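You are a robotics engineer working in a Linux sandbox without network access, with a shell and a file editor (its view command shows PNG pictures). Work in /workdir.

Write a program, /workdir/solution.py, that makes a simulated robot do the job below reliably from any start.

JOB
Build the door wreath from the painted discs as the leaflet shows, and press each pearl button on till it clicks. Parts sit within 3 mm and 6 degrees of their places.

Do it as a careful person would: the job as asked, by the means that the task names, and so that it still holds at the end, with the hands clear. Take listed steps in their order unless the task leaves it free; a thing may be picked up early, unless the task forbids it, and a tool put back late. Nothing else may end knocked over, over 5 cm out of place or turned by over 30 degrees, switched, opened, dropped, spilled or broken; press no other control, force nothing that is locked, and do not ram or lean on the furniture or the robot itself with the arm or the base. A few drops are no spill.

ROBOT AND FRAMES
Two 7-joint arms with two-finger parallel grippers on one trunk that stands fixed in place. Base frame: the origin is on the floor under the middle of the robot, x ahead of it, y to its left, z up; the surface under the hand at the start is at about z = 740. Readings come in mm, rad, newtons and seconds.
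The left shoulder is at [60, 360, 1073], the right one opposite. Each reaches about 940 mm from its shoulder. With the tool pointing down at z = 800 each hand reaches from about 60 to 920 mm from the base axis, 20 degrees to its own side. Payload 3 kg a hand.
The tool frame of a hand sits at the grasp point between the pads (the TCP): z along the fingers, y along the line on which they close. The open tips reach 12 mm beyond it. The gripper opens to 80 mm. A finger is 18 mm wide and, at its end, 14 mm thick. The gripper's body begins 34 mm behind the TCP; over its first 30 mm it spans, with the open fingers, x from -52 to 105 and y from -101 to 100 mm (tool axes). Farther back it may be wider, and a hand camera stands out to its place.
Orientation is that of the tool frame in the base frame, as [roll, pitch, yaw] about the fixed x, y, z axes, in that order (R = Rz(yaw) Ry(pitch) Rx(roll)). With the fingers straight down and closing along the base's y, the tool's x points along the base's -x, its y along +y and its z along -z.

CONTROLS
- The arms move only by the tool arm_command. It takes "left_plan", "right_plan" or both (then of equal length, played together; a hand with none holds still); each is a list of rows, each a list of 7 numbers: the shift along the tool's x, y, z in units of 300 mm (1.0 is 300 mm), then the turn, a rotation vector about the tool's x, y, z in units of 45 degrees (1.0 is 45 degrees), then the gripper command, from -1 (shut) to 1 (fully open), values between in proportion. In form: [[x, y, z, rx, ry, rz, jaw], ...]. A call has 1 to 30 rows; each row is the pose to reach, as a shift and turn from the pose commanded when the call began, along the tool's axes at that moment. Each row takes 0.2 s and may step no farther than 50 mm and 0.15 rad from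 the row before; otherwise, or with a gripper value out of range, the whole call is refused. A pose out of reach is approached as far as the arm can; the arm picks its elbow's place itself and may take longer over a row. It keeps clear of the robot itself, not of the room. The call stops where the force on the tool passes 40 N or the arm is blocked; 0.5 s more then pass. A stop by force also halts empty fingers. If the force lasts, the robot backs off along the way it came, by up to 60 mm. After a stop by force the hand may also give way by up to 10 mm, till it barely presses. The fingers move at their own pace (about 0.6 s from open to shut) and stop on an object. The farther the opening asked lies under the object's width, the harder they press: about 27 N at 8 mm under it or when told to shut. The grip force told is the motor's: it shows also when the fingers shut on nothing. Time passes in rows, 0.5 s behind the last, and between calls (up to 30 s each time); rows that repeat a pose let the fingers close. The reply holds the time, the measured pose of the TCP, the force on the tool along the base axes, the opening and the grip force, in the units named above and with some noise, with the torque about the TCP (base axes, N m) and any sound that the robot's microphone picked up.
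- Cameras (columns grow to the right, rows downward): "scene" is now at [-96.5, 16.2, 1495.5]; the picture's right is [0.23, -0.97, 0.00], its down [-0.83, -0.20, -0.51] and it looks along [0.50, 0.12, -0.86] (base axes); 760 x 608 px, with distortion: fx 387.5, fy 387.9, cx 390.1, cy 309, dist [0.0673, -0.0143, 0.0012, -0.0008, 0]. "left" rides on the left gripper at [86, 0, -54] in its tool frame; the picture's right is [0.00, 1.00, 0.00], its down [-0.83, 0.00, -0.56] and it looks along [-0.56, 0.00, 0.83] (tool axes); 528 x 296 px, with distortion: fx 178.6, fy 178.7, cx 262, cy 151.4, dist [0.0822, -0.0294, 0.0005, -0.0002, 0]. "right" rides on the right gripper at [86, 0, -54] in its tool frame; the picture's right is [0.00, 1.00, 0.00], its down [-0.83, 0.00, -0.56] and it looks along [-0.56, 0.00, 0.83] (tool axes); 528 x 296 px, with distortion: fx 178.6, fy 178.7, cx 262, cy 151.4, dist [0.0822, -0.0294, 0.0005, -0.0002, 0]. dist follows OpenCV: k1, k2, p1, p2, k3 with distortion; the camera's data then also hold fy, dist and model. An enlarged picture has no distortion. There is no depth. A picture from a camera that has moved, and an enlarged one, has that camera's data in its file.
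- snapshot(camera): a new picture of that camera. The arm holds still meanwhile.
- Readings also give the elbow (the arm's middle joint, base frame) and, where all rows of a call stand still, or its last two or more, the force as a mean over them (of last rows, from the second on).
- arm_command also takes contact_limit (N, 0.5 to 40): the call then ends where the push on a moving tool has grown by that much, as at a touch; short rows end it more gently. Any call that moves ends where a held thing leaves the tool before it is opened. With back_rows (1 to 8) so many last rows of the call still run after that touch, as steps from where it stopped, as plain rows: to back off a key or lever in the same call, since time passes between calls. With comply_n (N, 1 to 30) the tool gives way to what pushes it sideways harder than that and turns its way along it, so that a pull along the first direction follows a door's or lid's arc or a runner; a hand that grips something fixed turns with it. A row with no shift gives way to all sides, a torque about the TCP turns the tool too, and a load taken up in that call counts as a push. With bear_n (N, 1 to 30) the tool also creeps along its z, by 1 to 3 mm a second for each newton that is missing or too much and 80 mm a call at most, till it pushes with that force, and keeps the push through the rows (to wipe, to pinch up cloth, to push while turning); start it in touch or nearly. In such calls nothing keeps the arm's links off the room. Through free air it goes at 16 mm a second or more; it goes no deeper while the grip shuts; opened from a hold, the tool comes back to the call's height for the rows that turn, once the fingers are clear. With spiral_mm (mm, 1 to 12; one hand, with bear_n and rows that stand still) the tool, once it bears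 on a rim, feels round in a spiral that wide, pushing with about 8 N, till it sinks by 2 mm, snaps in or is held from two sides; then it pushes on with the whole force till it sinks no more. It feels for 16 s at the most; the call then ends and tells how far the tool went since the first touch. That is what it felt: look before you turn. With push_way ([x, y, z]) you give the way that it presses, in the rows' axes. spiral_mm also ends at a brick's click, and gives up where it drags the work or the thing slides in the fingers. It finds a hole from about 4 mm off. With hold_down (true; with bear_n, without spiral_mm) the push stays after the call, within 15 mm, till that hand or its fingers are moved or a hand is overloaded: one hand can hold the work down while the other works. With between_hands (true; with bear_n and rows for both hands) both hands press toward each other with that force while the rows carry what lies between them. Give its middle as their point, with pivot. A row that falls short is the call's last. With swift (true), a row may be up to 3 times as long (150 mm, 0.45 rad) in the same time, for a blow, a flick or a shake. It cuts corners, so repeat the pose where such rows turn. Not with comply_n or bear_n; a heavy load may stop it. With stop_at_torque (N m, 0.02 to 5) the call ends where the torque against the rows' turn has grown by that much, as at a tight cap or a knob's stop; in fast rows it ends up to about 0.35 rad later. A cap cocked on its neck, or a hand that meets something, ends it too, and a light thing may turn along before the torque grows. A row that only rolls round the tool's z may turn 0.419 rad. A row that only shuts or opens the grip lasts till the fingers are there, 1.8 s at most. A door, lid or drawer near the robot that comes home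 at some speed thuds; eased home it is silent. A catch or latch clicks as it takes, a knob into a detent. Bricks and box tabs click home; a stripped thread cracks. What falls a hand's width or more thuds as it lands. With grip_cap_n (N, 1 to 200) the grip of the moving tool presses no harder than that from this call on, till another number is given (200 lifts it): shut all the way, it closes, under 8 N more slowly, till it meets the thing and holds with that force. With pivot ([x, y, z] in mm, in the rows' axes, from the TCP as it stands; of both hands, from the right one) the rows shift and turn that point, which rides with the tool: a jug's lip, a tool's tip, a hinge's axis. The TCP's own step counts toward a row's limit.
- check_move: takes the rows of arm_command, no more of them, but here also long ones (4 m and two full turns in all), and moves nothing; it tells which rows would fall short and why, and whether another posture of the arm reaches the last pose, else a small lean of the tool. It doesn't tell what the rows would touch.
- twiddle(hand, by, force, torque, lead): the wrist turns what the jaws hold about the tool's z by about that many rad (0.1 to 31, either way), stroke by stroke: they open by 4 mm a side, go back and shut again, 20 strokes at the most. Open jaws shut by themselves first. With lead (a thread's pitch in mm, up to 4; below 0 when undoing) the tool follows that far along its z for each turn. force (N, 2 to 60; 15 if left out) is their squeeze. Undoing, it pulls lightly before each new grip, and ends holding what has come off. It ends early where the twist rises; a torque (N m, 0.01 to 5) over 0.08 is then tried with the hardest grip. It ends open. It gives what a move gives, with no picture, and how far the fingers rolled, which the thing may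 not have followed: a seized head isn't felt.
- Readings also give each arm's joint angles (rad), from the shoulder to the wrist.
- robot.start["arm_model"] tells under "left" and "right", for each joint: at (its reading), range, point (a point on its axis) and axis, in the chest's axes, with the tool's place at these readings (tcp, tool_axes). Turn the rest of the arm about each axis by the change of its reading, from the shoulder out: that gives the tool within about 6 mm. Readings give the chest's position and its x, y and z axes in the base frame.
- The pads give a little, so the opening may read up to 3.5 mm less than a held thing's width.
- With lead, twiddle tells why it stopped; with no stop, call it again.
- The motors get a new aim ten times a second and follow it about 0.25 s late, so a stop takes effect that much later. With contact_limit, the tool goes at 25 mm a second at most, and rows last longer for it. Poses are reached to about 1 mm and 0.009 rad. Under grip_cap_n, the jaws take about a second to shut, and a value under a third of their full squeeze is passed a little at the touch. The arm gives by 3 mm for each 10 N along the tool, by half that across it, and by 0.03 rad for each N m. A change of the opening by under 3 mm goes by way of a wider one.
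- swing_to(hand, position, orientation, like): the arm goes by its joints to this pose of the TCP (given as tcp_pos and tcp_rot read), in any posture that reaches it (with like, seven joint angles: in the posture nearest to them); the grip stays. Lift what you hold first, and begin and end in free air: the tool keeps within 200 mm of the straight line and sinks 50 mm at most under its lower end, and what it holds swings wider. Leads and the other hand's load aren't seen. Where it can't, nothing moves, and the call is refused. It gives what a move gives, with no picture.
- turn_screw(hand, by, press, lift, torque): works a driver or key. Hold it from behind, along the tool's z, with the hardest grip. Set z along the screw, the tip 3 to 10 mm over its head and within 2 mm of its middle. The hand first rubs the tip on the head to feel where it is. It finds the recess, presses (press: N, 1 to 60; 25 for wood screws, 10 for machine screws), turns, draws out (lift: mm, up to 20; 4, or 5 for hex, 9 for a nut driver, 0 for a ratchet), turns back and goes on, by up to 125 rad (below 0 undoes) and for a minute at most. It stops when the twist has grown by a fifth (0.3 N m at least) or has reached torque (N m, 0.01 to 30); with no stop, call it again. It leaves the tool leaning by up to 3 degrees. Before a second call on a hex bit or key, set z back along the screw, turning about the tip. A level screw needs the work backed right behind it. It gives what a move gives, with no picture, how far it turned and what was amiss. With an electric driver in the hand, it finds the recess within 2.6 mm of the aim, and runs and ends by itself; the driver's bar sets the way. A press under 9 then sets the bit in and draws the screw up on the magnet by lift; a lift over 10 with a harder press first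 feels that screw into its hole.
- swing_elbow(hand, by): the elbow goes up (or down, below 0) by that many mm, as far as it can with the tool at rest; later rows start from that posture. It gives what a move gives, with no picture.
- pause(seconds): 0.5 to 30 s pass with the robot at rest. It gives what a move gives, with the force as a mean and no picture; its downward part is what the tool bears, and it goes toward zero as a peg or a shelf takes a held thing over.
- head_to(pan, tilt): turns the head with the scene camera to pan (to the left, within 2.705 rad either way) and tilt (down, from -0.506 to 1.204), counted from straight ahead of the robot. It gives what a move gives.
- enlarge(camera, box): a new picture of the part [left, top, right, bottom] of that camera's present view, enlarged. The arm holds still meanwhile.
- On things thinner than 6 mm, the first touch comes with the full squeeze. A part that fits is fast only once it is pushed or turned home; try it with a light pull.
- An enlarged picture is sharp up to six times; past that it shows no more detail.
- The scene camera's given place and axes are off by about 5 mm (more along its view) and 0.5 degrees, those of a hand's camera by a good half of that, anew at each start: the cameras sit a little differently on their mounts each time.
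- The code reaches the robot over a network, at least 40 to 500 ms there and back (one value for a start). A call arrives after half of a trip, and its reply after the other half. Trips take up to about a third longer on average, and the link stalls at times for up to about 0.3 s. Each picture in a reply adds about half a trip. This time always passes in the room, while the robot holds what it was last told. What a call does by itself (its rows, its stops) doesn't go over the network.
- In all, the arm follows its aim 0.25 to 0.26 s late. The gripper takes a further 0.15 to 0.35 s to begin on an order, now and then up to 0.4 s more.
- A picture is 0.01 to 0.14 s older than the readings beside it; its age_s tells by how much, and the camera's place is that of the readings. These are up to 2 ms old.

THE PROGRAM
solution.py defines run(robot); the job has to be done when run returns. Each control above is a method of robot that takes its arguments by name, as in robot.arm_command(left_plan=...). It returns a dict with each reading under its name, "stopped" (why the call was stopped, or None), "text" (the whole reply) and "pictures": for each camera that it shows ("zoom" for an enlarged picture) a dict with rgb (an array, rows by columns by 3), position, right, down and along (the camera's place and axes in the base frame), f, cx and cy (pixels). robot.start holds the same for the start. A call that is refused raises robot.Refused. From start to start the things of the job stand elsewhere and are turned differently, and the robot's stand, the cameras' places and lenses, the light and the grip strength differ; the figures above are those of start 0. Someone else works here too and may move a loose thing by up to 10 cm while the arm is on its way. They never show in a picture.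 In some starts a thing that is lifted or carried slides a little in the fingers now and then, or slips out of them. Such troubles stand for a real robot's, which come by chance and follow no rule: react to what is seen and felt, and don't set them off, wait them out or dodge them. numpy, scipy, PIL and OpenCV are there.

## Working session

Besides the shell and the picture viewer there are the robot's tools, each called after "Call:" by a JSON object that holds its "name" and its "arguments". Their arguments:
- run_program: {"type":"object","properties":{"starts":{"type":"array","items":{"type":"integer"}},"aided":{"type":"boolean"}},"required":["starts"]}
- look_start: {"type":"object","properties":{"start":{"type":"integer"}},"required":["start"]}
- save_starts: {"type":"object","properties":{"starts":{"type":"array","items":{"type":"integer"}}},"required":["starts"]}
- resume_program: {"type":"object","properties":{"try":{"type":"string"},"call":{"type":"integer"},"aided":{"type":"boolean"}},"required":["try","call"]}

Start 0 reads:
clock: 0.0
left_tcp_pos: [656.5, 219.9, 1033.1]
left_tcp_rot: [-3.142, 0.0, 3.142]
left_wrist_force: [0.6, 0.1, 0.8]
left_torque: [-0.01, 0.01, 0.0]
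left_gripper_width: 80.0
left_gripper_force: 0.0
left_joint angles: [0.15, 0.229, 0.086, 1.871, -0.023, 1.042, 0.246]
left_elbow: [207.8, 330.4, 1361.7]
right_tcp_pos: [563.6, -290.5, 1077.3]
right_tcp_rot: [3.142, 0.0, -3.142]
right_wrist_force: [-1.3, -0.1, 0.0]
right_torque: [0.01, 0.03, 0.02]
right_gripper_width: 79.9
right_gripper_force: 0.1
right_joint angles: [0.08, -0.12, 0.056, 2.192, 0.007, 1.07, 0.133]
right_elbow: [100.4, -350.2, 1396.3]
chest position: [0.0, 0.0, 1073.0]
chest axes: [[1.0, 0.0, 0.0], [0.0, 1.0, 0.0], [0.0, 0.0, 1.0]]
head pan, tilt: [0.236, 1.033]
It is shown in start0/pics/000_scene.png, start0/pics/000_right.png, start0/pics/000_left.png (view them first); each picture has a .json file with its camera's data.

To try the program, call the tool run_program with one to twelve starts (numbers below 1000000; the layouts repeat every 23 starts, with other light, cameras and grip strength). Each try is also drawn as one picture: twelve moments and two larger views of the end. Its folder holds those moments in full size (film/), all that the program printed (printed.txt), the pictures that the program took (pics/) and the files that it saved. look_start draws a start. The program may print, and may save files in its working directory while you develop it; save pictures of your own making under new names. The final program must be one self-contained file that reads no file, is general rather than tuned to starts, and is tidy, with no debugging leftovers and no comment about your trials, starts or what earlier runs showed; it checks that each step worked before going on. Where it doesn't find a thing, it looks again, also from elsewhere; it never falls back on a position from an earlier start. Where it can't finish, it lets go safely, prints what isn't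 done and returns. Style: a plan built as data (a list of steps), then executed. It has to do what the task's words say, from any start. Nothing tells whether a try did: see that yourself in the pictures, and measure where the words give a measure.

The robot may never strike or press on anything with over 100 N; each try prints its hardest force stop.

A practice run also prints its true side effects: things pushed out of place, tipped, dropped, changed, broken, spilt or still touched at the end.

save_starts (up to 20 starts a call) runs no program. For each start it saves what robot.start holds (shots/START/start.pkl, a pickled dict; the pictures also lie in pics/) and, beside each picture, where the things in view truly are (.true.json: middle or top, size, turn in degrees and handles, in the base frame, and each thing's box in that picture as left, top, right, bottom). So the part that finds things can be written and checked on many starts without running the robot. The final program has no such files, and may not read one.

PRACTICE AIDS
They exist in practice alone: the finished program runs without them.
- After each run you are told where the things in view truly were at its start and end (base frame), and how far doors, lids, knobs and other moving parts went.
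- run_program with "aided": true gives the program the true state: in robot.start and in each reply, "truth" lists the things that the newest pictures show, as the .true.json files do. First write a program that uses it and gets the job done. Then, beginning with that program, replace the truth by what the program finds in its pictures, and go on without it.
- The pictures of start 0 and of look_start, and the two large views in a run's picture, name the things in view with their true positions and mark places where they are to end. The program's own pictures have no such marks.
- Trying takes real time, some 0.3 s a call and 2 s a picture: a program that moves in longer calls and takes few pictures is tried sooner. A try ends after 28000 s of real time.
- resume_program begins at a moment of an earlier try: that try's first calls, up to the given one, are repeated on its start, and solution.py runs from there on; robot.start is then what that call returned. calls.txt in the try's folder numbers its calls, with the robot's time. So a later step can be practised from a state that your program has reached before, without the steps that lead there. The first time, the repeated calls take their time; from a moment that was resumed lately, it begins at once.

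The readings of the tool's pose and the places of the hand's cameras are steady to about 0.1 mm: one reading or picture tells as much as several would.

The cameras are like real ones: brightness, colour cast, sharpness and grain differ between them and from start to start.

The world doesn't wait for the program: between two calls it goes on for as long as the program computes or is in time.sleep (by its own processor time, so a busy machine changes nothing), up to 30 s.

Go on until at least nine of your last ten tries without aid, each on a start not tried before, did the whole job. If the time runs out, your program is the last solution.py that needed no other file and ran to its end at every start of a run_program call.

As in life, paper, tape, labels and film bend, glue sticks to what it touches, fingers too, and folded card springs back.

```bash
cd /workdir; ls -laR . | head -50; cat start0/pics/*.json; nproc; free -g; python3 -c "import cv2, numpy, scipy; print(cv2.__version__, numpy.__version__, scipy.__version__)"
```

```text
.:
total 16
drwxr-xr-x  4 agent agent 4096 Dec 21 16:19 .
drwxr-xr-x 22 root  root  4096 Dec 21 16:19 ..
drwxr-xr-x  2 agent agent 4096 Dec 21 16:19 pics
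drwxr-xr-x  3 agent agent 4096 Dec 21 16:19 start0

./pics:
total 8
drwxr-xr-x 2 agent agent 4096 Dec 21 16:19 .
drwxr-xr-x 4 agent agent 4096 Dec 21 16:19 ..

./start0:
total 12
drwxr-xr-x 3 agent agent 4096 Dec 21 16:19 .
drwxr-xr-x 4 agent agent 4096 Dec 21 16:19 ..
drwxr-xr-x 2 agent agent 4096 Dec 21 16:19 pics

./start0/pics:
total 1024
drwxr-xr-x 2 agent agent   4096 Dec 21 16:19 .
drwxr-xr-x 3 agent agent   4096 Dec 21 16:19 ..
-rw-r--r-- 1 agent agent    268 Jan  1  1970 000_left.json
-rw-r--r-- 1 agent agent 222269 Jan  1  1970 000_left.png
-rw-r--r-- 1 agent agent    271 Jan  1  1970 000_right.json
-rw-r--r-- 1 agent agent 228806 Jan  1  1970 000_right.png
-rw-r--r-- 1 agent agent    274 Jan  1  1970 000_scene.json
-rw-r--r-- 1 agent agent 569407 Jan  1  1970 000_scene.png
{"position": [570.6, 219.3, 1087.0], "right": [-0.0004, 1.0, 0.0006], "down": [0.8271, -0.0, 0.562], "along": [0.562, 0.0006, -0.8271], "f": 178.6, "cx": 262.0, "cy": 151.4, "fy": 178.7, "dist": [0.0822, -0.0294, 0.0005, -0.0002, 0], "model": "radial", "age_s": 0.025}{"position": [476.8, -289.4, 1131.3], "right": [-0.0005, 1.0, 0.0005], "down": [0.8271, 0.0001, 0.562], "along": [0.562, 0.0007, -0.8271], "f": 178.6, "cx": 262.0, "cy": 151.4, "fy": 178.7, "dist": [0.0822, -0.0294, 0.0005, -0.0002, 0], "model": "radial", "age_s": 0.046}{"position": [-96.5, 16.2, 1495.5], "right": [0.2335, -0.9724, 0.0], "down": [-0.8349, -0.2005, -0.5126], "along": [0.4984, 0.1197, -0.8586], "f": 387.5, "cx": 390.1, "cy": 309.0, "fy": 387.9, "dist": [0.0673, -0.0143, 0.0012, -0.0008, 0], "model": "radial", "age_s": 0.044}2
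               total        used        free      shared  buff/cache   available
Mem:               3           0           3           0           0           3
Swap:              0           0           0
4.12.0 2.3.5 1.16.1
```

View /workdir/start0/pics/000_scene.png

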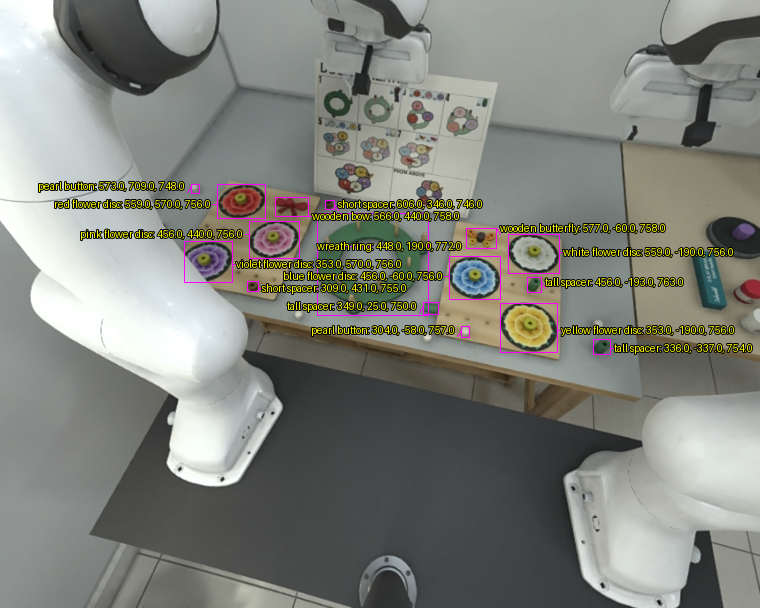

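View /workdir/start0/pics/000_right.png

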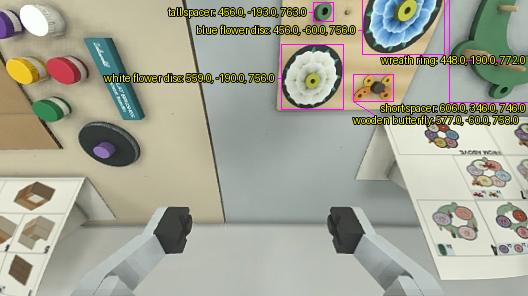

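View /workdir/start0/pics/000_left.png

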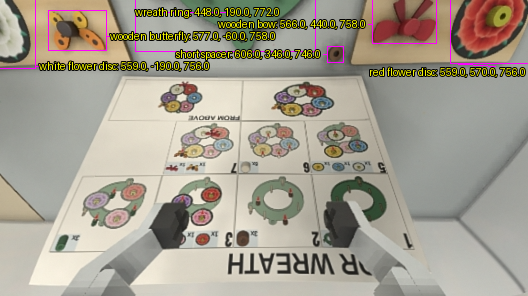

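Call:
{"name": "save_starts", "arguments": {"starts": [0,1,2,3,4,5,6,7,8,9,10,11]}}

```text
shots/0: start.pkl, pics/000_scene.true.json, pics/000_right.true.json, pics/000_left.true.json
shots/1: start.pkl, pics/000_scene.true.json, pics/000_right.true.json, pics/000_left.true.json
shots/2: start.pkl, pics/000_scene.true.json, pics/000_right.true.json, pics/000_left.true.json
shots/3: start.pkl, pics/000_scene.true.json, pics/000_right.true.json, pics/000_left.true.json
shots/4: start.pkl, pics/000_scene.true.json, pics/000_right.true.json, pics/000_left.true.json
shots/5: start.pkl, pics/000_scene.true.json, pics/000_right.true.json, pics/000_left.true.json
shots/6: start.pkl, pics/000_scene.true.json, pics/000_right.true.json, pics/000_left.true.json
shots/7: start.pkl, pics/000_scene.true.json, pics/000_right.true.json, pics/000_left.true.json
shots/8: start.pkl, pics/000_scene.true.json, pics/000_right.true.json, pics/000_left.true.json
shots/9: start.pkl, pics/000_scene.true.json, pics/000_right.true.json, pics/000_left.true.json
shots/10: start.pkl, pics/000_scene.true.json, pics/000_right.true.json, pics/000_left.true.json
shots/11: start.pkl, pics/000_scene.true.json, pics/000_right.true.json, pics/000_left.true.json
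```

```bash
cd /workdir; cat > solution.py <<'E'
import numpy as np, pickle
def run(robot):
    s=robot.start
    print(s.keys())
    print(s.get('text'))
    for t in s.get('truth',[]): print(t)
    print(s['arm_model'])
    for box in ([300,50,510,220],[310,80,410,160],[400,80,500,160],[305,130,405,210],[390,135,490,215],[300,200,440,320],[170,170,330,310],[420,210,620,370]):
        r=robot.enlarge(camera='scene',box=box)
        z=r['pictures']['zoom']
        print({k:(v if k!='rgb' else v.shape) for k,v in z.items()})
    print(r['text'])
    for box in ([30,60,460,290],[100,70,250,160],[240,70,390,160],[160,110,290,190],[270,110,400,190],[40,165,240,270],[230,165,430,270]):
        r=robot.enlarge(camera='left',box=box)
        z=r['pictures']['zoom']
        print({k:(v if k!='rgb' else v.shape) for k,v in z.items()})
E
```

```text
(no output)
```

Call:
{"name": "run_program", "arguments": {"starts": [0], "aided": true}}

```text
start 0: the program ran to its end; ended at 3 s after 15 calls; force stops 0; side effects: none; picture: runs/002_start0/film.png
truly, at the start (base frame, mm): wreath ring middle [448.0, 190.0, 772.0], turned -90.0 degrees; short spacer middle [606.0, 346.0, 746.0], turned -2.0 degrees; violet flower disc middle [353.0, 570.0, 756.0], turned -90.0 degrees; tall spacer middle [336.0, -337.0, 754.0], turned 70.0 degrees; yellow flower disc middle [353.0, -190.0, 756.0], turned -40.0 degrees; short spacer middle [309.0, 431.0, 755.0], turned -113.0 degrees; pink flower disc middle [456.0, 440.0, 756.0], turned 10.0 degrees; tall spacer middle [456.0, -193.0, 763.0], turned -90.0 degrees; blue flower disc middle [456.0, -60.0, 756.0], turned 60.0 degrees; red flower disc middle [559.0, 570.0, 756.0], turned 110.0 degrees; tall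 spacer middle [349.0, 25.0, 750.0], turned 2.0 degrees; white flower disc middle [559.0, -190.0, 756.0], turned 160.0 degrees; wooden bow middle [566.0, 440.0, 758.0], turned -90.0 degrees; wooden butterfly middle [577.0, -60.0, 758.0], turned -90.0 degrees; pearl button middle [573.0, 709.0, 748.0], turned -127.0 degrees; pearl button middle [304.0, -58.0, 757.0], turned 147.0 degrees
truly, at the end (base frame, mm): wreath ring middle [448.0, 190.0, 772.0], turned -90.0 degrees; short spacer middle [606.0, 346.0, 746.0], turned -2.0 degrees; violet flower disc middle [353.0, 570.0, 756.0], turned -90.0 degrees; tall spacer middle [336.0, -337.0, 754.0], turned 70.0 degrees; yellow flower disc middle [353.0, -190.0, 756.0], turned -40.0 degrees; short spacer middle [309.0, 431.0, 755.0], turned -113.0 degrees; pink flower disc middle [456.0, 440.0, 756.0], turned 10.0 degrees; tall spacer middle [456.0, -193.0, 763.0], turned -90.0 degrees; blue flower disc middle [456.0, -60.0, 756.0], turned 60.0 degrees; red flower disc middle [559.0, 570.0, 756.0], turned 110.0 degrees; tall spacer middle [349.0, 25.0, 750.0], turned 2.0 degrees; white flower disc middle [559.0, -190.0, 756.0], turned 160.0 degrees; wooden bow middle [566.0, 440.0, 758.0], turned -90.0 degrees; wooden butterfly middle [577.0, -60.0, 758.0], turned -90.0 degrees; pearl button middle [573.0, 709.0, 748.0], turned -127.0 degrees; pearl button middle [304.0, -58.0, 757.0], turned 147.0 degrees
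-0.8586]), 'f': 1969.4, 'cx': 481.1, 'cy': 550.7, 'age_s': 0.022, 'rgb': (607, 760, 3)}
{'position': array([ -96.5,   16.2, 1495.5]), 'right': array([ 0.2335, -0.9724,  0.    ]), 'down': array([-0.8349, -0.2005, -0.5126]), 'along': array([ 0.4984,  0.1197, -0.8586]), 'f': 1696.1, 'cx': 982.2, 'cy': 602.5, 'age_s': 0.032, 'rgb': (607, 760, 3)}
{'position': array([ -96.5,   16.2, 1495.5]), 'right': array([ 0.2335, -0.9724,  0.    ]), 'down': array([-0.8349, -0.2005, -0.5126]), 'along': array([ 0.4984,  0.1197, -0.8586]), 'f': 1475.3, 'cx': -106.0, 'cy': 375.1, 'age_s': 0.043, 'rgb': (607, 760, 3)}
3.81 times; it has an f, cx and cy of its own
{'position': array([ 570.6,  219.3, 1086.9]), 'right': array([-4.e-04,  1.e+00,  6.e-04]), 'down': array([ 0.8271, -0.    ,  0.562 ]), 'along': array([ 5.620e-01,  6.000e-04, -8.271e-01]), 'f': 230.1, 'cx': 286.0, 'cy': 119.8, 'age_s': 0.025, 'rgb': (296, 528, 3)}
{'position': array([ 570.6,  219.3, 1087. ]), 'right': array([-3.e-04,  1.e+00,  6.e-04]), 'down': array([ 0.8271, -0.    ,  0.562 ]), 'along': array([ 5.620e-01,  6.000e-04, -8.271e-01]), 'f': 596.5, 'cx': 542.4, 'cy': 267.5, 'age_s': 0.036, 'rgb': (296, 528, 3)}
{'position': array([ 570.6,  219.3, 1086.9]), 'right': array([-3.e-04,  1.e+00,  6.e-04]), 'down': array([ 0.8272, -0.    ,  0.562 ]), 'along': array([ 5.620e-01,  6.000e-04, -8.272e-01]), 'f': 596.5, 'cx': 93.7, 'cy': 267.5, 'age_s': 0.037, 'rgb': (296, 528, 3)}
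{'position': array([ 570.6,  219.3, 1086.9]), 'right': array([-3.e-04,  1.e+00,  6.e-04]), 'down': array([ 0.8271, -0.    ,  0.562 ]), 'along': array([ 5.620e-01,  6.000e-04, -8.271e-01]), 'f': 665.3, 'cx': 397.6, 'cy': 153.2, 'age_s': 0.014, 'rgb': (296, 528, 3)}
{'position': array([ 570.6,  219.3, 1087. ]), 'right': array([-3.e-04,  1.e+00,  6.e-04]), 'down': array([ 0.8271, -0.    ,  0.562 ]), 'along': array([ 5.620e-01,  6.000e-04, -8.271e-01]), 'f': 664.5, 'cx': 1.2, 'cy': 153.3, 'age_s': 0.015, 'rgb': (296, 528, 3)}
{'position': array([ 570.6,  219.3, 1086.9]), 'right': array([-4.e-04,  1.e+00,  6.e-04]), 'down': array([ 0.8272, -0.    ,  0.562 ]), 'along': array([ 5.620e-01,  6.000e-04, -8.272e-01]), 'f': 498.4, 'cx': 587.5, 'cy': -30.1, 'age_s': 0.015, 'rgb': (296, 528, 3)}
{'position': array([ 570.6,  219.3, 1086.9]), 'right': array([-3.e-04,  1.e+00,  6.e-04]), 'down': array([ 0.8272, -0.    ,  0.562 ]), 'along': array([ 5.620e-01,  6.000e-04, -8.272e-01]), 'f': 490.3, 'cx': 87.4, 'cy': -27.4, 'age_s': 0.016, 'rgb': (296, 528, 3)}
```

```bash
cd /workdir; ls -R runs | head -80; cat runs/002_start0/printed.txt | head -60; cat runs/002_start0/calls.txt; cat shots/0/pics/000_scene.true.json
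```

```text
runs:
002_start0

runs/002_start0:
calls.txt
film
film.png
pics
printed.txt
solution.py

runs/002_start0/film:
00_0s.png
01_0s.png
02_0s.png
03_0s.png
04_0s.png
05_0s.png
06_3s.png
07_3s.png
08_3s.png
09_3s.png
10_3s.png
11_3s.png

runs/002_start0/pics:
000_left.json
000_left.png
000_right.json
000_right.png
000_scene.json
000_scene.png
001_zoom.json
001_zoom.png
002_zoom.json
002_zoom.png
003_zoom.json
003_zoom.png
004_zoom.json
004_zoom.png
005_zoom.json
005_zoom.png
006_zoom.json
006_zoom.png
007_zoom.json
007_zoom.png
008_zoom.json
008_zoom.png
009_zoom.json
009_zoom.png
010_zoom.json
010_zoom.png
011_zoom.json
011_zoom.png
012_zoom.json
012_zoom.png
013_zoom.json
013_zoom.png
014_zoom.json
014_zoom.png
015_zoom.json
015_zoom.png
dict_keys(['stopped', 'text', 'clock', 'left_tcp_pos', 'left_tcp_rot', 'left_wrist_force', 'left_torque', 'left_gripper_width', 'left_gripper_force', 'left_joint angles', 'left_elbow', 'right_tcp_pos', 'right_tcp_rot', 'right_wrist_force', 'right_torque', 'right_gripper_width', 'right_gripper_force', 'right_joint angles', 'right_elbow', 'chest position', 'chest axes', 'head pan, tilt', 'truth', 'pictures', 'arm_model'])
clock: 0.0
left_tcp_pos: [656.5, 219.9, 1033.1]
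left_tcp_rot: [-3.142, 0.0, 3.142]
left_wrist_force: [0.6, 0.1, 0.8]
left_torque: [-0.01, 0.01, 0.0]
left_gripper_width: 80.0
left_gripper_force: 0.0
left_joint angles: [0.15, 0.229, 0.086, 1.871, -0.023, 1.042, 0.246]
left_elbow: [207.8, 330.4, 1361.7]
right_tcp_pos: [563.6, -290.5, 1077.3]
right_tcp_rot: [3.142, 0.0, -3.142]
right_wrist_force: [-1.3, -0.1, 0.0]
right_torque: [0.01, 0.03, 0.02]
right_gripper_width: 79.9
right_gripper_force: 0.1
right_joint angles: [0.08, -0.12, 0.056, 2.192, 0.007, 1.07, 0.133]
right_elbow: [100.4, -350.2, 1396.3]
chest position: [0.0, 0.0, 1073.0]
chest axes: [[1.0, 0.0, 0.0], [0.0, 1.0, 0.0], [0.0, 0.0, 1.0]]
head pan, tilt: [0.236, 1.033]
{'name': 'wreath ring', 'centre': [448.0, 190.0, 772.0], 'size': [259.0, 304.0, 64.0], 'yaw': -90.0, 'tilt': 0, 'foot_top_z': [740.0, 803.0]}
{'name': 'short spacer', 'centre': [606.0, 346.0, 746.0], 'size': [22.0, 22.0, 12.0], 'yaw': -2.0, 'tilt': 0, 'foot_top_z': [740.0, 752.0]}
{'name': 'violet flower disc', 'centre': [353.0, 570.0, 756.0], 'size': [120.0, 120.0, 14.0], 'yaw': -90.0, 'tilt': 0, 'foot_top_z': [749.0, 763.0]}
{'name': 'tall spacer', 'centre': [336.0, -337.0, 754.0], 'size': [22.0, 22.0, 28.0], 'yaw': 70.0, 'tilt': 0, 'foot_top_z': [740.0, 768.0]}
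{'name': 'yellow flower disc', 'centre': [353.0, -190.0, 756.0], 'size': [120.0, 120.0, 14.0], 'yaw': -40.0, 'tilt': 0, 'foot_top_z': [749.0, 763.0]}
{'name': 'short spacer', 'centre': [309.0, 431.0, 755.0], 'size': [22.0, 22.0, 12.0], 'yaw': -113.0, 'tilt': 0, 'foot_top_z': [749.0, 761.0]}
{'name': 'pink flower disc', 'centre': [456.0, 440.0, 756.0], 'size': [120.0, 120.0, 14.0], 'yaw': 10.0, 'tilt': 0, 'foot_top_z': [749.0, 763.0]}
{'name': 'tall spacer', 'centre': [456.0, -193.0, 763.0], 'size': [22.0, 22.0, 28.0], 'yaw': -90.0, 'tilt': 0, 'foot_top_z': [749.0, 777.0]}
{'name': 'blue flower disc', 'centre': [456.0, -60.0, 756.0], 'size': [120.0, 120.0, 14.0], 'yaw': 60.0, 'tilt': 0, 'foot_top_z': [749.0, 763.0]}
{'name': 'red flower disc', 'centre': [559.0, 570.0, 756.0], 'size': [120.0, 120.0, 14.0], 'yaw': 110.0, 'tilt': 0, 'foot_top_z': [749.0, 763.0]}
{'name': 'tall spacer', 'centre': [349.0, 25.0, 750.0], 'size': [22.0, 22.0, 28.0], 'yaw': 2.0, 'tilt': 90, 'foot_top_z': [736.0, 765.0]}
{'name': 'white flower disc', 'centre': [559.0, -190.0, 756.0], 'size': [120.0, 120.0, 14.0], 'yaw': 160.0, 'tilt': 0, 'foot_top_z': [749.0, 763.0]}
{'name': 'wooden bow', 'centre': [566.0, 440.0, 758.0], 'size': [88.0, 52.0, 18.0], 'yaw': -90.0, 'tilt': 0, 'foot_top_z': [749.0, 767.0]}
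{'name': 'wooden butterfly', 'centre': [577.0, -60.0, 758.0], 'size': [73.0, 50.0, 18.0], 'yaw': -90.0, 'tilt': 0, 'foot_top_z': [749.0, 767.0]}
{'name': 'pearl button', 'centre': [573.0, 709.0, 748.0], 'size': [18.0, 18.0, 16.0], 'yaw': -127.0, 'tilt': 0, 'foot_top_z': [740.0, 756.0]}
{'name': 'pearl button', 'centre': [304.0, -58.0, 757.0], 'size': [18.0, 18.0, 16.0], 'yaw': 147.0, 'tilt': 0, 'foot_top_z': [749.0, 765.0]}
{'left': {'at': [0.15045, 0.22811, 0.08604, 1.87169, -0.02251, 1.04283, 0.24557], 'range': [[-2.86234, 2.86234], [-1.72788, 1.72788], [-2.86234, 2.86234], [0.10472, 3.03687], [-2.86234, 2.86234], [-0.57596, 3.12414], [-3.64774, 2.07694]], 'point': [[60.0, 360.0, 0.0], [60.0, 360.0, 0.0], [130.6, 349.3, 307.8], [208.7, 330.3, 289.2], [571.2, 241.3, 167.0], [571.2, 241.3, 167.0], [656.6, 219.9, 60.0]], 'axis': [[0.0, 0.0, -1.0], [0.1499, 0.9887, 0.0], [-0.2236, 0.0339, -0.9741], [0.2321, 0.9725, -0.0194], [-0.8378, 0.2101, 0.5039], [0.2432, 0.97, 0.0], [0.0, 0.0, 1.0]], 'slides': [False, False, False, False, False, False, False], 'tcp': [656.6, 219.9, -40.0], 'tool_axes': [[-1.0, 0.0, 0.0], [0.0, 1.0, 0.0], [0.0, 0.0, -1.0]]}, 'right': {'at': [0.08029, -0.1206, 0.05568, 2.19248, 0.00768, 1.06936, 0.13177], 'range': [[-2.86234, 2.86234], [-1.72788, 1.72788], [-2.86234, 2.86234], [0.10472, 3.03687], [-2.86234, 2.86234], [-0.57596, 3.12414], [-3.64774, 2.07694]], 'point': [[60.0, -360.0, 0.0], [60.0, -360.0, 0.0], [22.1, -363.0, 313.7], [103.3, -351.9, 323.6], [476.3, -301.8, 211.4], [476.3, -301.8, 211.4], [563.5, -290.3, 104.4]], 'axis': [[0.0, 0.0, 1.0], [-0.0801, 0.9968, 0.0], [-0.1199, -0.0096, 0.9927], [-0.1351, 0.9908, -0.0067], [0.8693, 0.1153, -0.4806], [-0.1314, 0.9913, 0.0], [0.0, 0.0, -1.0]], 'slides': [False, False, False, False, False, False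, False], 'tcp': [563.5, -290.3, 4.4], 'tool_axes': [[-1.0, 0.0, 0.0], [0.0, 1.0, 0.0], [0.0, 0.0, -1.0]]}}
{'position': array([ -96.5,   16.2, 1495.5]), 'right': array([ 0.2335, -0.9724,  0.    ]), 'down': array([-0.8349, -0.2005, -0.5126]), 'along': array([ 0.4984,  0.1197, -0.8586]), 'f': 1413.4, 'cx': 326.2, 'cy': 925.2, 'age_s': 0.035, 'rgb': (607, 760, 3)}
{'position': array([ -96.5,   16.2, 1495.5]), 'right': array([ 0.2335, -0.9724,  0.    ]), 'down': array([-0.8349, -0.2005, -0.5126]), 'along': array([ 0.4984,  0.1197, -0.8586]), 'f': 2976.1, 'cx': 607.9, 'cy': 1730.8, 'age_s': 0.022, 'rgb': (607, 760, 3)}
{'position': array([ -96.5,   16.2, 1495.5]), 'right': array([ 0.2335, -0.9724,  0.    ]), 'down': array([-0.8349, -0.2005, -0.5126]), 'along': array([ 0.4984,  0.1197, -0.8586]), 'f': 2983.2, 'cx': -75.7, 'cy': 1733.7, 'age_s': 0.033, 'rgb': (607, 760, 3)}
{'position': array([ -96.5,   16.2, 1495.5]), 'right': array([ 0.2335, -0.9724,  0.    ]), 'down': array([-0.8349, -0.2005, -0.5126]), 'along': array([ 0.4984,  0.1197, -0.8586]), 'f': 2964.2, 'cx': 646.1, 'cy': 1355.1, 'age_s': 0.043, 'rgb': (607, 760, 3)}
{'position': array([ -96.5,   16.2, 1495.5]), 'right': array([ 0.2335, -0.9724,  0.    ]), 'down': array([-0.8349, -0.2005, -0.5126]), 'along': array([ 0.4984,  0.1197, -0.8586]), 'f': 2964.2, 'cx': 0.5, 'cy': 1317.9, 'age_s': 0.044, 'rgb': (607, 760, 3)}
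{'position': array([ -96.5,   16.2, 1495.5]), 'right': array([ 0.2335, -0.9724,  0.    ]), 'down': array([-0.8349, -0.2005, -0.5126]), 'along': array([ 0.4984,  0.1197, -0.8586]), 'f': 1969.4, 'cx': 481.1, 'cy': 550.7, 'age_s': 0.022, 'rgb': (607, 760, 3)}
{'position': array([ -96.5,   16.2, 1495.5]), 'right': array([ 0.2335, -0.9724,  0.    ]), 'down': array([-0.8349, -0.2005, -0.5126]), 'along': array([ 0.4984,  0.1197, -0.8586]), 'f': 1696.1, 'cx': 982.2, 'cy': 602.5, 'age_s': 0.032, 'rgb': (607, 760, 3)}
{'position': array([ -96.5,   16.2, 1495.5]), 'right': array([ 0.2335, -0.9724,  0.    ]), 'down': array([-0.8349, -0.2005, -0.5126]), 'along': array([ 0.4984,  0.1197, -0.8586]), 'f': 1475.3, 'cx': -106.0, 'cy': 375.1, 'age_s': 0.043, 'rgb': (607, 760, 3)}
3.81 times; it has an f, cx and cy of its own
{'position': array([ 570.6,  219.3, 1086.9]), 'right': array([-4.e-04,  1.e+00,  6.e-04]), 'down': array([ 0.8271, -0.    ,  0.562 ]), 'along': array([ 5.620e-01,  6.000e-04, -8.271e-01]), 'f': 230.1, 'cx': 286.0, 'cy': 119.8, 'age_s': 0.025, 'rgb': (296, 528, 3)}
{'position': array([ 570.6,  219.3, 1087. ]), 'right': array([-3.e-04,  1.e+00,  6.e-04]), 'down': array([ 0.8271, -0.    ,  0.562 ]), 'along': array([ 5.620e-01,  6.000e-04, -8.271e-01]), 'f': 596.5, 'cx': 542.4, 'cy': 267.5, 'age_s': 0.036, 'rgb': (296, 528, 3)}
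{'position': array([ 570.6,  219.3, 1086.9]), 'right': array([-3.e-04,  1.e+00,  6.e-04]), 'down': array([ 0.8272, -0.    ,  0.562 ]), 'along': array([ 5.620e-01,  6.000e-04, -8.272e-01]), 'f': 596.5, 'cx': 93.7, 'cy': 267.5, 'age_s': 0.037, 'rgb': (296, 528, 3)}
{'position': array([ 570.6,  219.3, 1086.9]), 'right': array([-3.e-04,  1.e+00,  6.e-04]), 'down': array([ 0.8271, -0.    ,  0.562 ]), 'along': array([ 5.620e-01,  6.000e-04, -8.271e-01]), 'f': 665.3, 'cx': 397.6, 'cy': 153.2, 'age_s': 0.014, 'rgb': (296, 528, 3)}
{'position': array([ 570.6,  219.3, 1087. ]), 'right': array([-3.e-04,  1.e+00,  6.e-04]), 'down': array([ 0.8271, -0.    ,  0.562 ]), 'along': array([ 5.620e-01,  6.000e-04, -8.271e-01]), 'f': 664.5, 'cx': 1.2, 'cy': 153.3, 'age_s': 0.015, 'rgb': (296, 528, 3)}
{'position': array([ 570.6,  219.3, 1086.9]), 'right': array([-4.e-04,  1.e+00,  6.e-04]), 'down': array([ 0.8272, -0.    ,  0.562 ]), 'along': array([ 5.620e-01,  6.000e-04, -8.272e-01]), 'f': 498.4, 'cx': 587.5, 'cy': -30.1, 'age_s': 0.015, 'rgb': (296, 528, 3)}
{'position': array([ 570.6,  219.3, 1086.9]), 'right': array([-3.e-04,  1.e+00,  6.e-04]), 'down': array([ 0.8272, -0.    ,  0.562 ]), 'along': array([ 5.620e-01,  6.000e-04, -8.272e-01]), 'f': 490.3, 'cx': 87.4, 'cy': -27.4, 'age_s': 0.016, 'rgb': (296, 528, 3)}
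1 0.1 s enlarge
2 0.3 s enlarge
3 0.5 s enlarge
4 0.7 s enlarge
5 0.9 s enlarge
6 1.1 s enlarge
7 1.4 s enlarge
8 1.6 s enlarge
9 1.8 s enlarge
10 2.0 s enlarge
11 2.2 s enlarge
12 2.4 s enlarge
13 2.6 s enlarge
14 2.8 s enlarge
15 3.0 s enlarge
{"time_s": 0.0, "things": [{"name": "wreath ring", "centre": [448.0, 190.0, 772.0], "size": [259.0, 304.0, 64.0], "yaw": -90.0, "tilt": 0, "foot_top_z": [740.0, 803.0], "box": [317, 213, 428, 315]}, {"name": "short spacer", "centre": [606.0, 346.0, 746.0], "size": [22.0, 22.0, 12.0], "yaw": -2.0, "tilt": 0, "foot_top_z": [740.0, 752.0], "box": [325, 200, 334, 209]}, {"name": "violet flower disc", "centre": [353.0, 570.0, 756.0], "size": [120.0, 120.0, 14.0], "yaw": -90.0, "tilt": 0, "foot_top_z": [749.0, 763.0], "box": [184, 241, 232, 282]}, {"name": "tall spacer", "centre": [336.0, -337.0, 754.0], "size": [22.0, 22.0, 28.0], "yaw": 70.0, "tilt": 0, "foot_top_z": [740.0, 768.0], "box": [593, 339, 610, 354]}, {"name": "yellow flower disc", "centre": [353.0, -190.0, 756.0], "size": [120.0, 120.0, 14.0], "yaw": -40.0, "tilt": 0, "foot_top_z": [749.0, 763.0], "box": [500, 303, 557, 352]}, {"name": "short spacer", "centre": [309.0, 431.0, 755.0], "size": [22.0, 22.0, 12.0], "yaw": -113.0, "tilt": 0, "foot_top_z": [749.0, 761.0], "box": [247, 281, 258, 291]}, {"name": "pink flower disc", "centre": [456.0, 440.0, 756.0], "size": [120.0, 120.0, 14.0], "yaw": 10.0, "tilt": 0, "foot_top_z": [749.0, 763.0], "box": [249, 221, 299, 258]}, {"name": "tall spacer", "centre": [456.0, -193.0, 763.0], "size": [22.0, 22.0, 28.0], "yaw": -90.0, "tilt": 0, "foot_top_z": [749.0, 777.0], "box": [527, 277, 541, 292]}, {"name": "blue flower disc", "centre": [456.0, -60.0, 756.0], "size": [120.0, 120.0, 14.0], "yaw": 60.0, "tilt": 0, "foot_top_z": [749.0,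 763.0], "box": [449, 256, 500, 299]}, {"name": "red flower disc", "centre": [559.0, 570.0, 756.0], "size": [120.0, 120.0, 14.0], "yaw": 110.0, "tilt": 0, "foot_top_z": [749.0, 763.0], "box": [217, 184, 265, 218]}, {"name": "tall spacer", "centre": [349.0, 25.0, 750.0], "size": [22.0, 22.0, 28.0], "yaw": 2.0, "tilt": 90, "foot_top_z": [736.0, 765.0], "box": [423, 302, 438, 314]}, {"name": "white flower disc", "centre": [559.0, -190.0, 756.0], "size": [120.0, 120.0, 14.0], "yaw": 160.0, "tilt": 0, "foot_top_z": [749.0, 763.0], "box": [508, 234, 559, 273]}, {"name": "wooden bow", "centre": [566.0, 440.0, 758.0], "size": [88.0, 52.0, 18.0], "yaw": -90.0, "tilt": 0, "foot_top_z": [749.0, 767.0], "box": [275, 197, 308, 216]}, {"name": "wooden butterfly", "centre": [577.0, -60.0, 758.0], "size": [73.0, 50.0, 18.0], "yaw": -90.0, "tilt": 0, "foot_top_z": [749.0, 767.0], "box": [466, 228, 496, 248]}, {"name": "pearl button", "centre": [573.0, 709.0, 748.0], "size": [18.0, 18.0, 16.0], "yaw": -127.0, "tilt": 0, "foot_top_z": [740.0, 756.0], "box": [191, 184, 199, 193]}, {"name": "pearl button", "centre": [304.0, -58.0, 757.0], "size": [18.0, 18.0, 16.0], "yaw": 147.0, "tilt": 0, "foot_top_z": [749.0, 765.0], "box": [461, 326, 469, 337]}]}
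```

View /workdir/runs/002_start0/film.png

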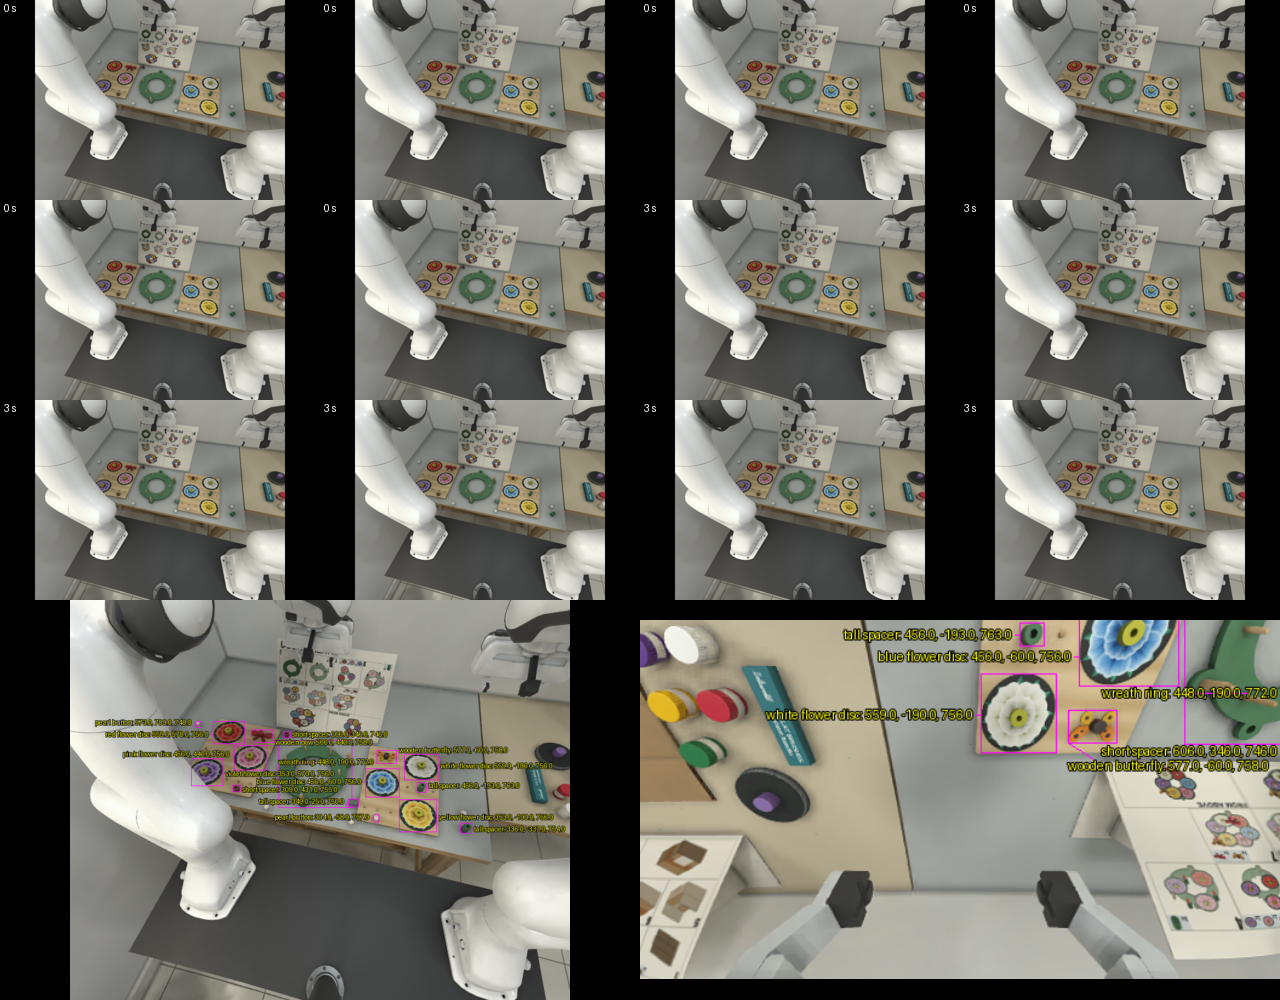

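View /workdir/runs/002_start0/pics/001_zoom.png

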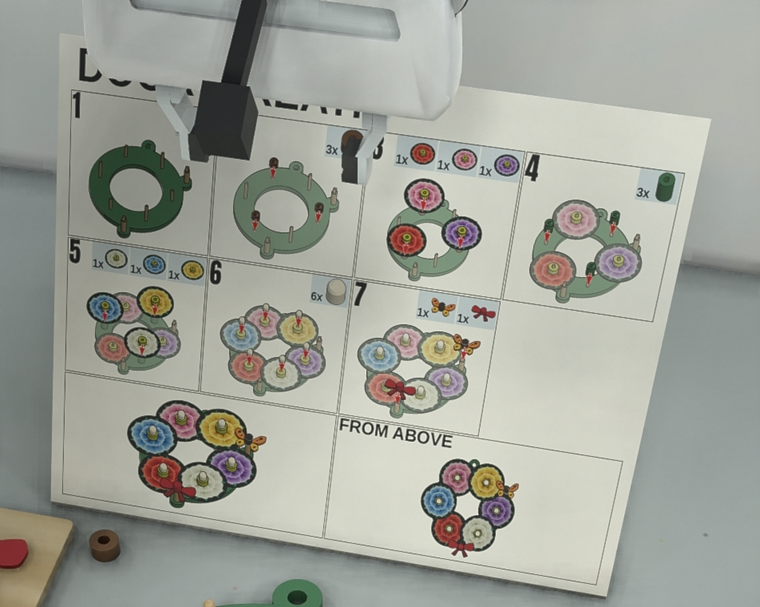

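View /workdir/runs/002_start0/pics/006_zoom.png

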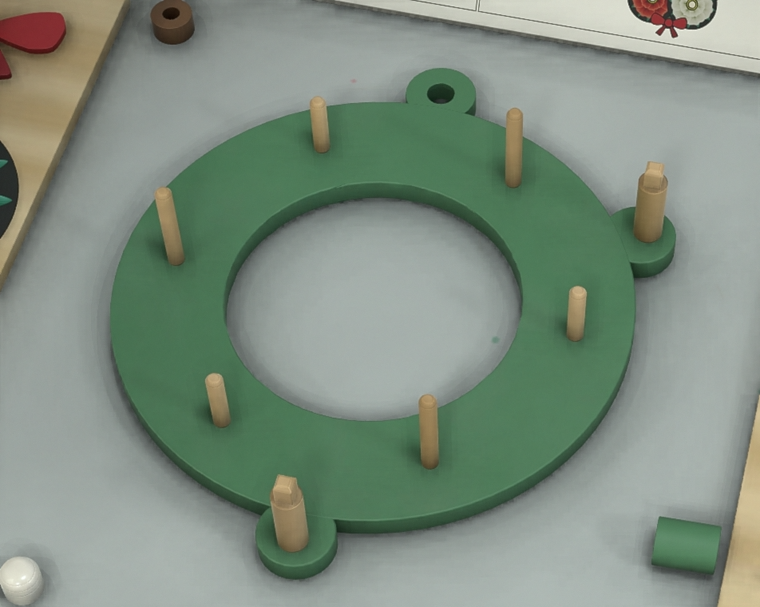

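View /workdir/runs/002_start0/pics/007_zoom.png

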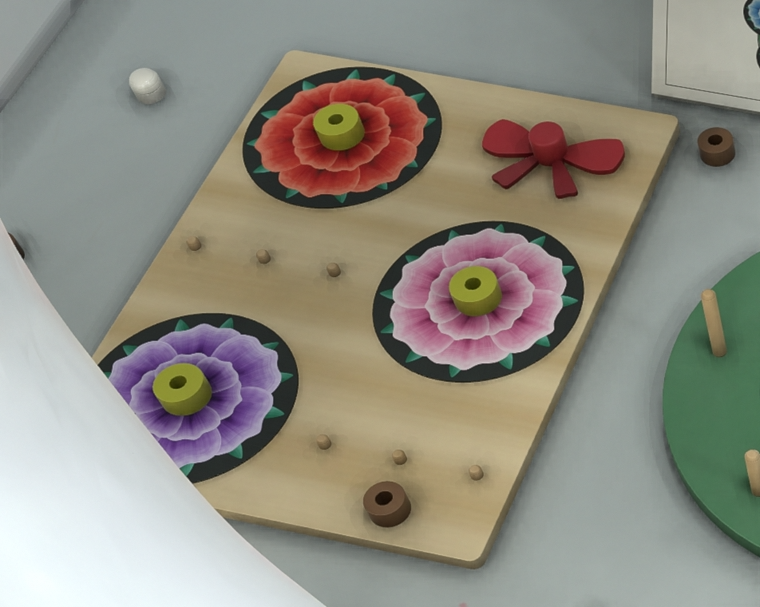

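View /workdir/runs/002_start0/pics/008_zoom.png

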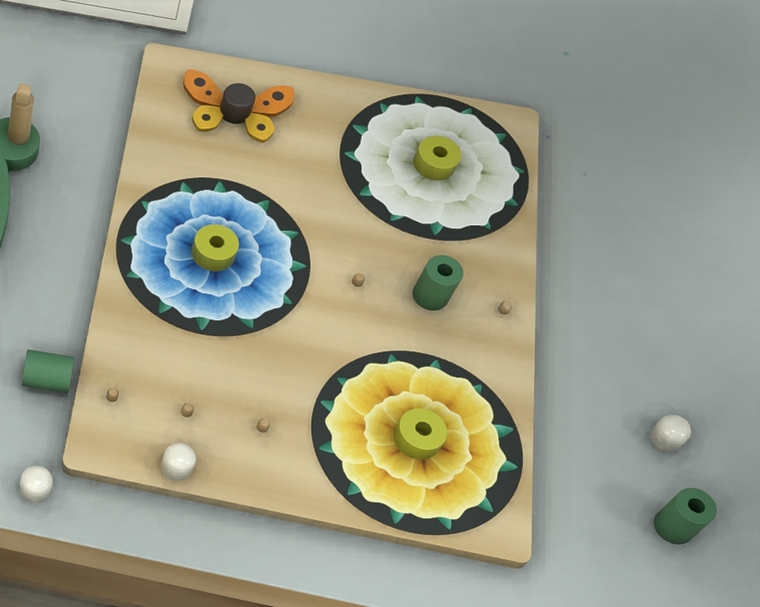

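```bash
cd /workdir; mkdir -p v; cat > mont.py <<'E'
import sys, cv2, numpy as np
def mont(ims, cols, out, scale=1.0):
    ims=[cv2.imread(i) if isinstance(i,str) else i for i in ims]
    ims=[cv2.resize(i,None,fx=scale,fy=scale,interpolation=cv2.INTER_CUBIC if scale>1 else cv2.INTER_AREA) if scale!=1 else i for i in ims]
    h=max(i.shape[0] for i in ims); w=max(i.shape[1] for i in ims)
    rows=(len(ims)+cols-1)//cols
    M=np.zeros((rows*h,cols*w,3),np.uint8)
    for k,i in enumerate(ims):
        if i.ndim==2: i=cv2.cvtColor(i,cv2.COLOR_GRAY2BGR)
        M[k//cols*h:k//cols*h+i.shape[0],k%cols*w:k%cols*w+i.shape[1]]=i
    cv2.imwrite(out,M)
if __name__=='__main__':
    mont(sys.argv[4:],int(sys.argv[2]),sys.argv[1],float(sys.argv[3]))
E
python3 mont.py v/a.png 2 1 runs/002_start0/pics/00[2345]_zoom.png
```

```text
(no output)
```

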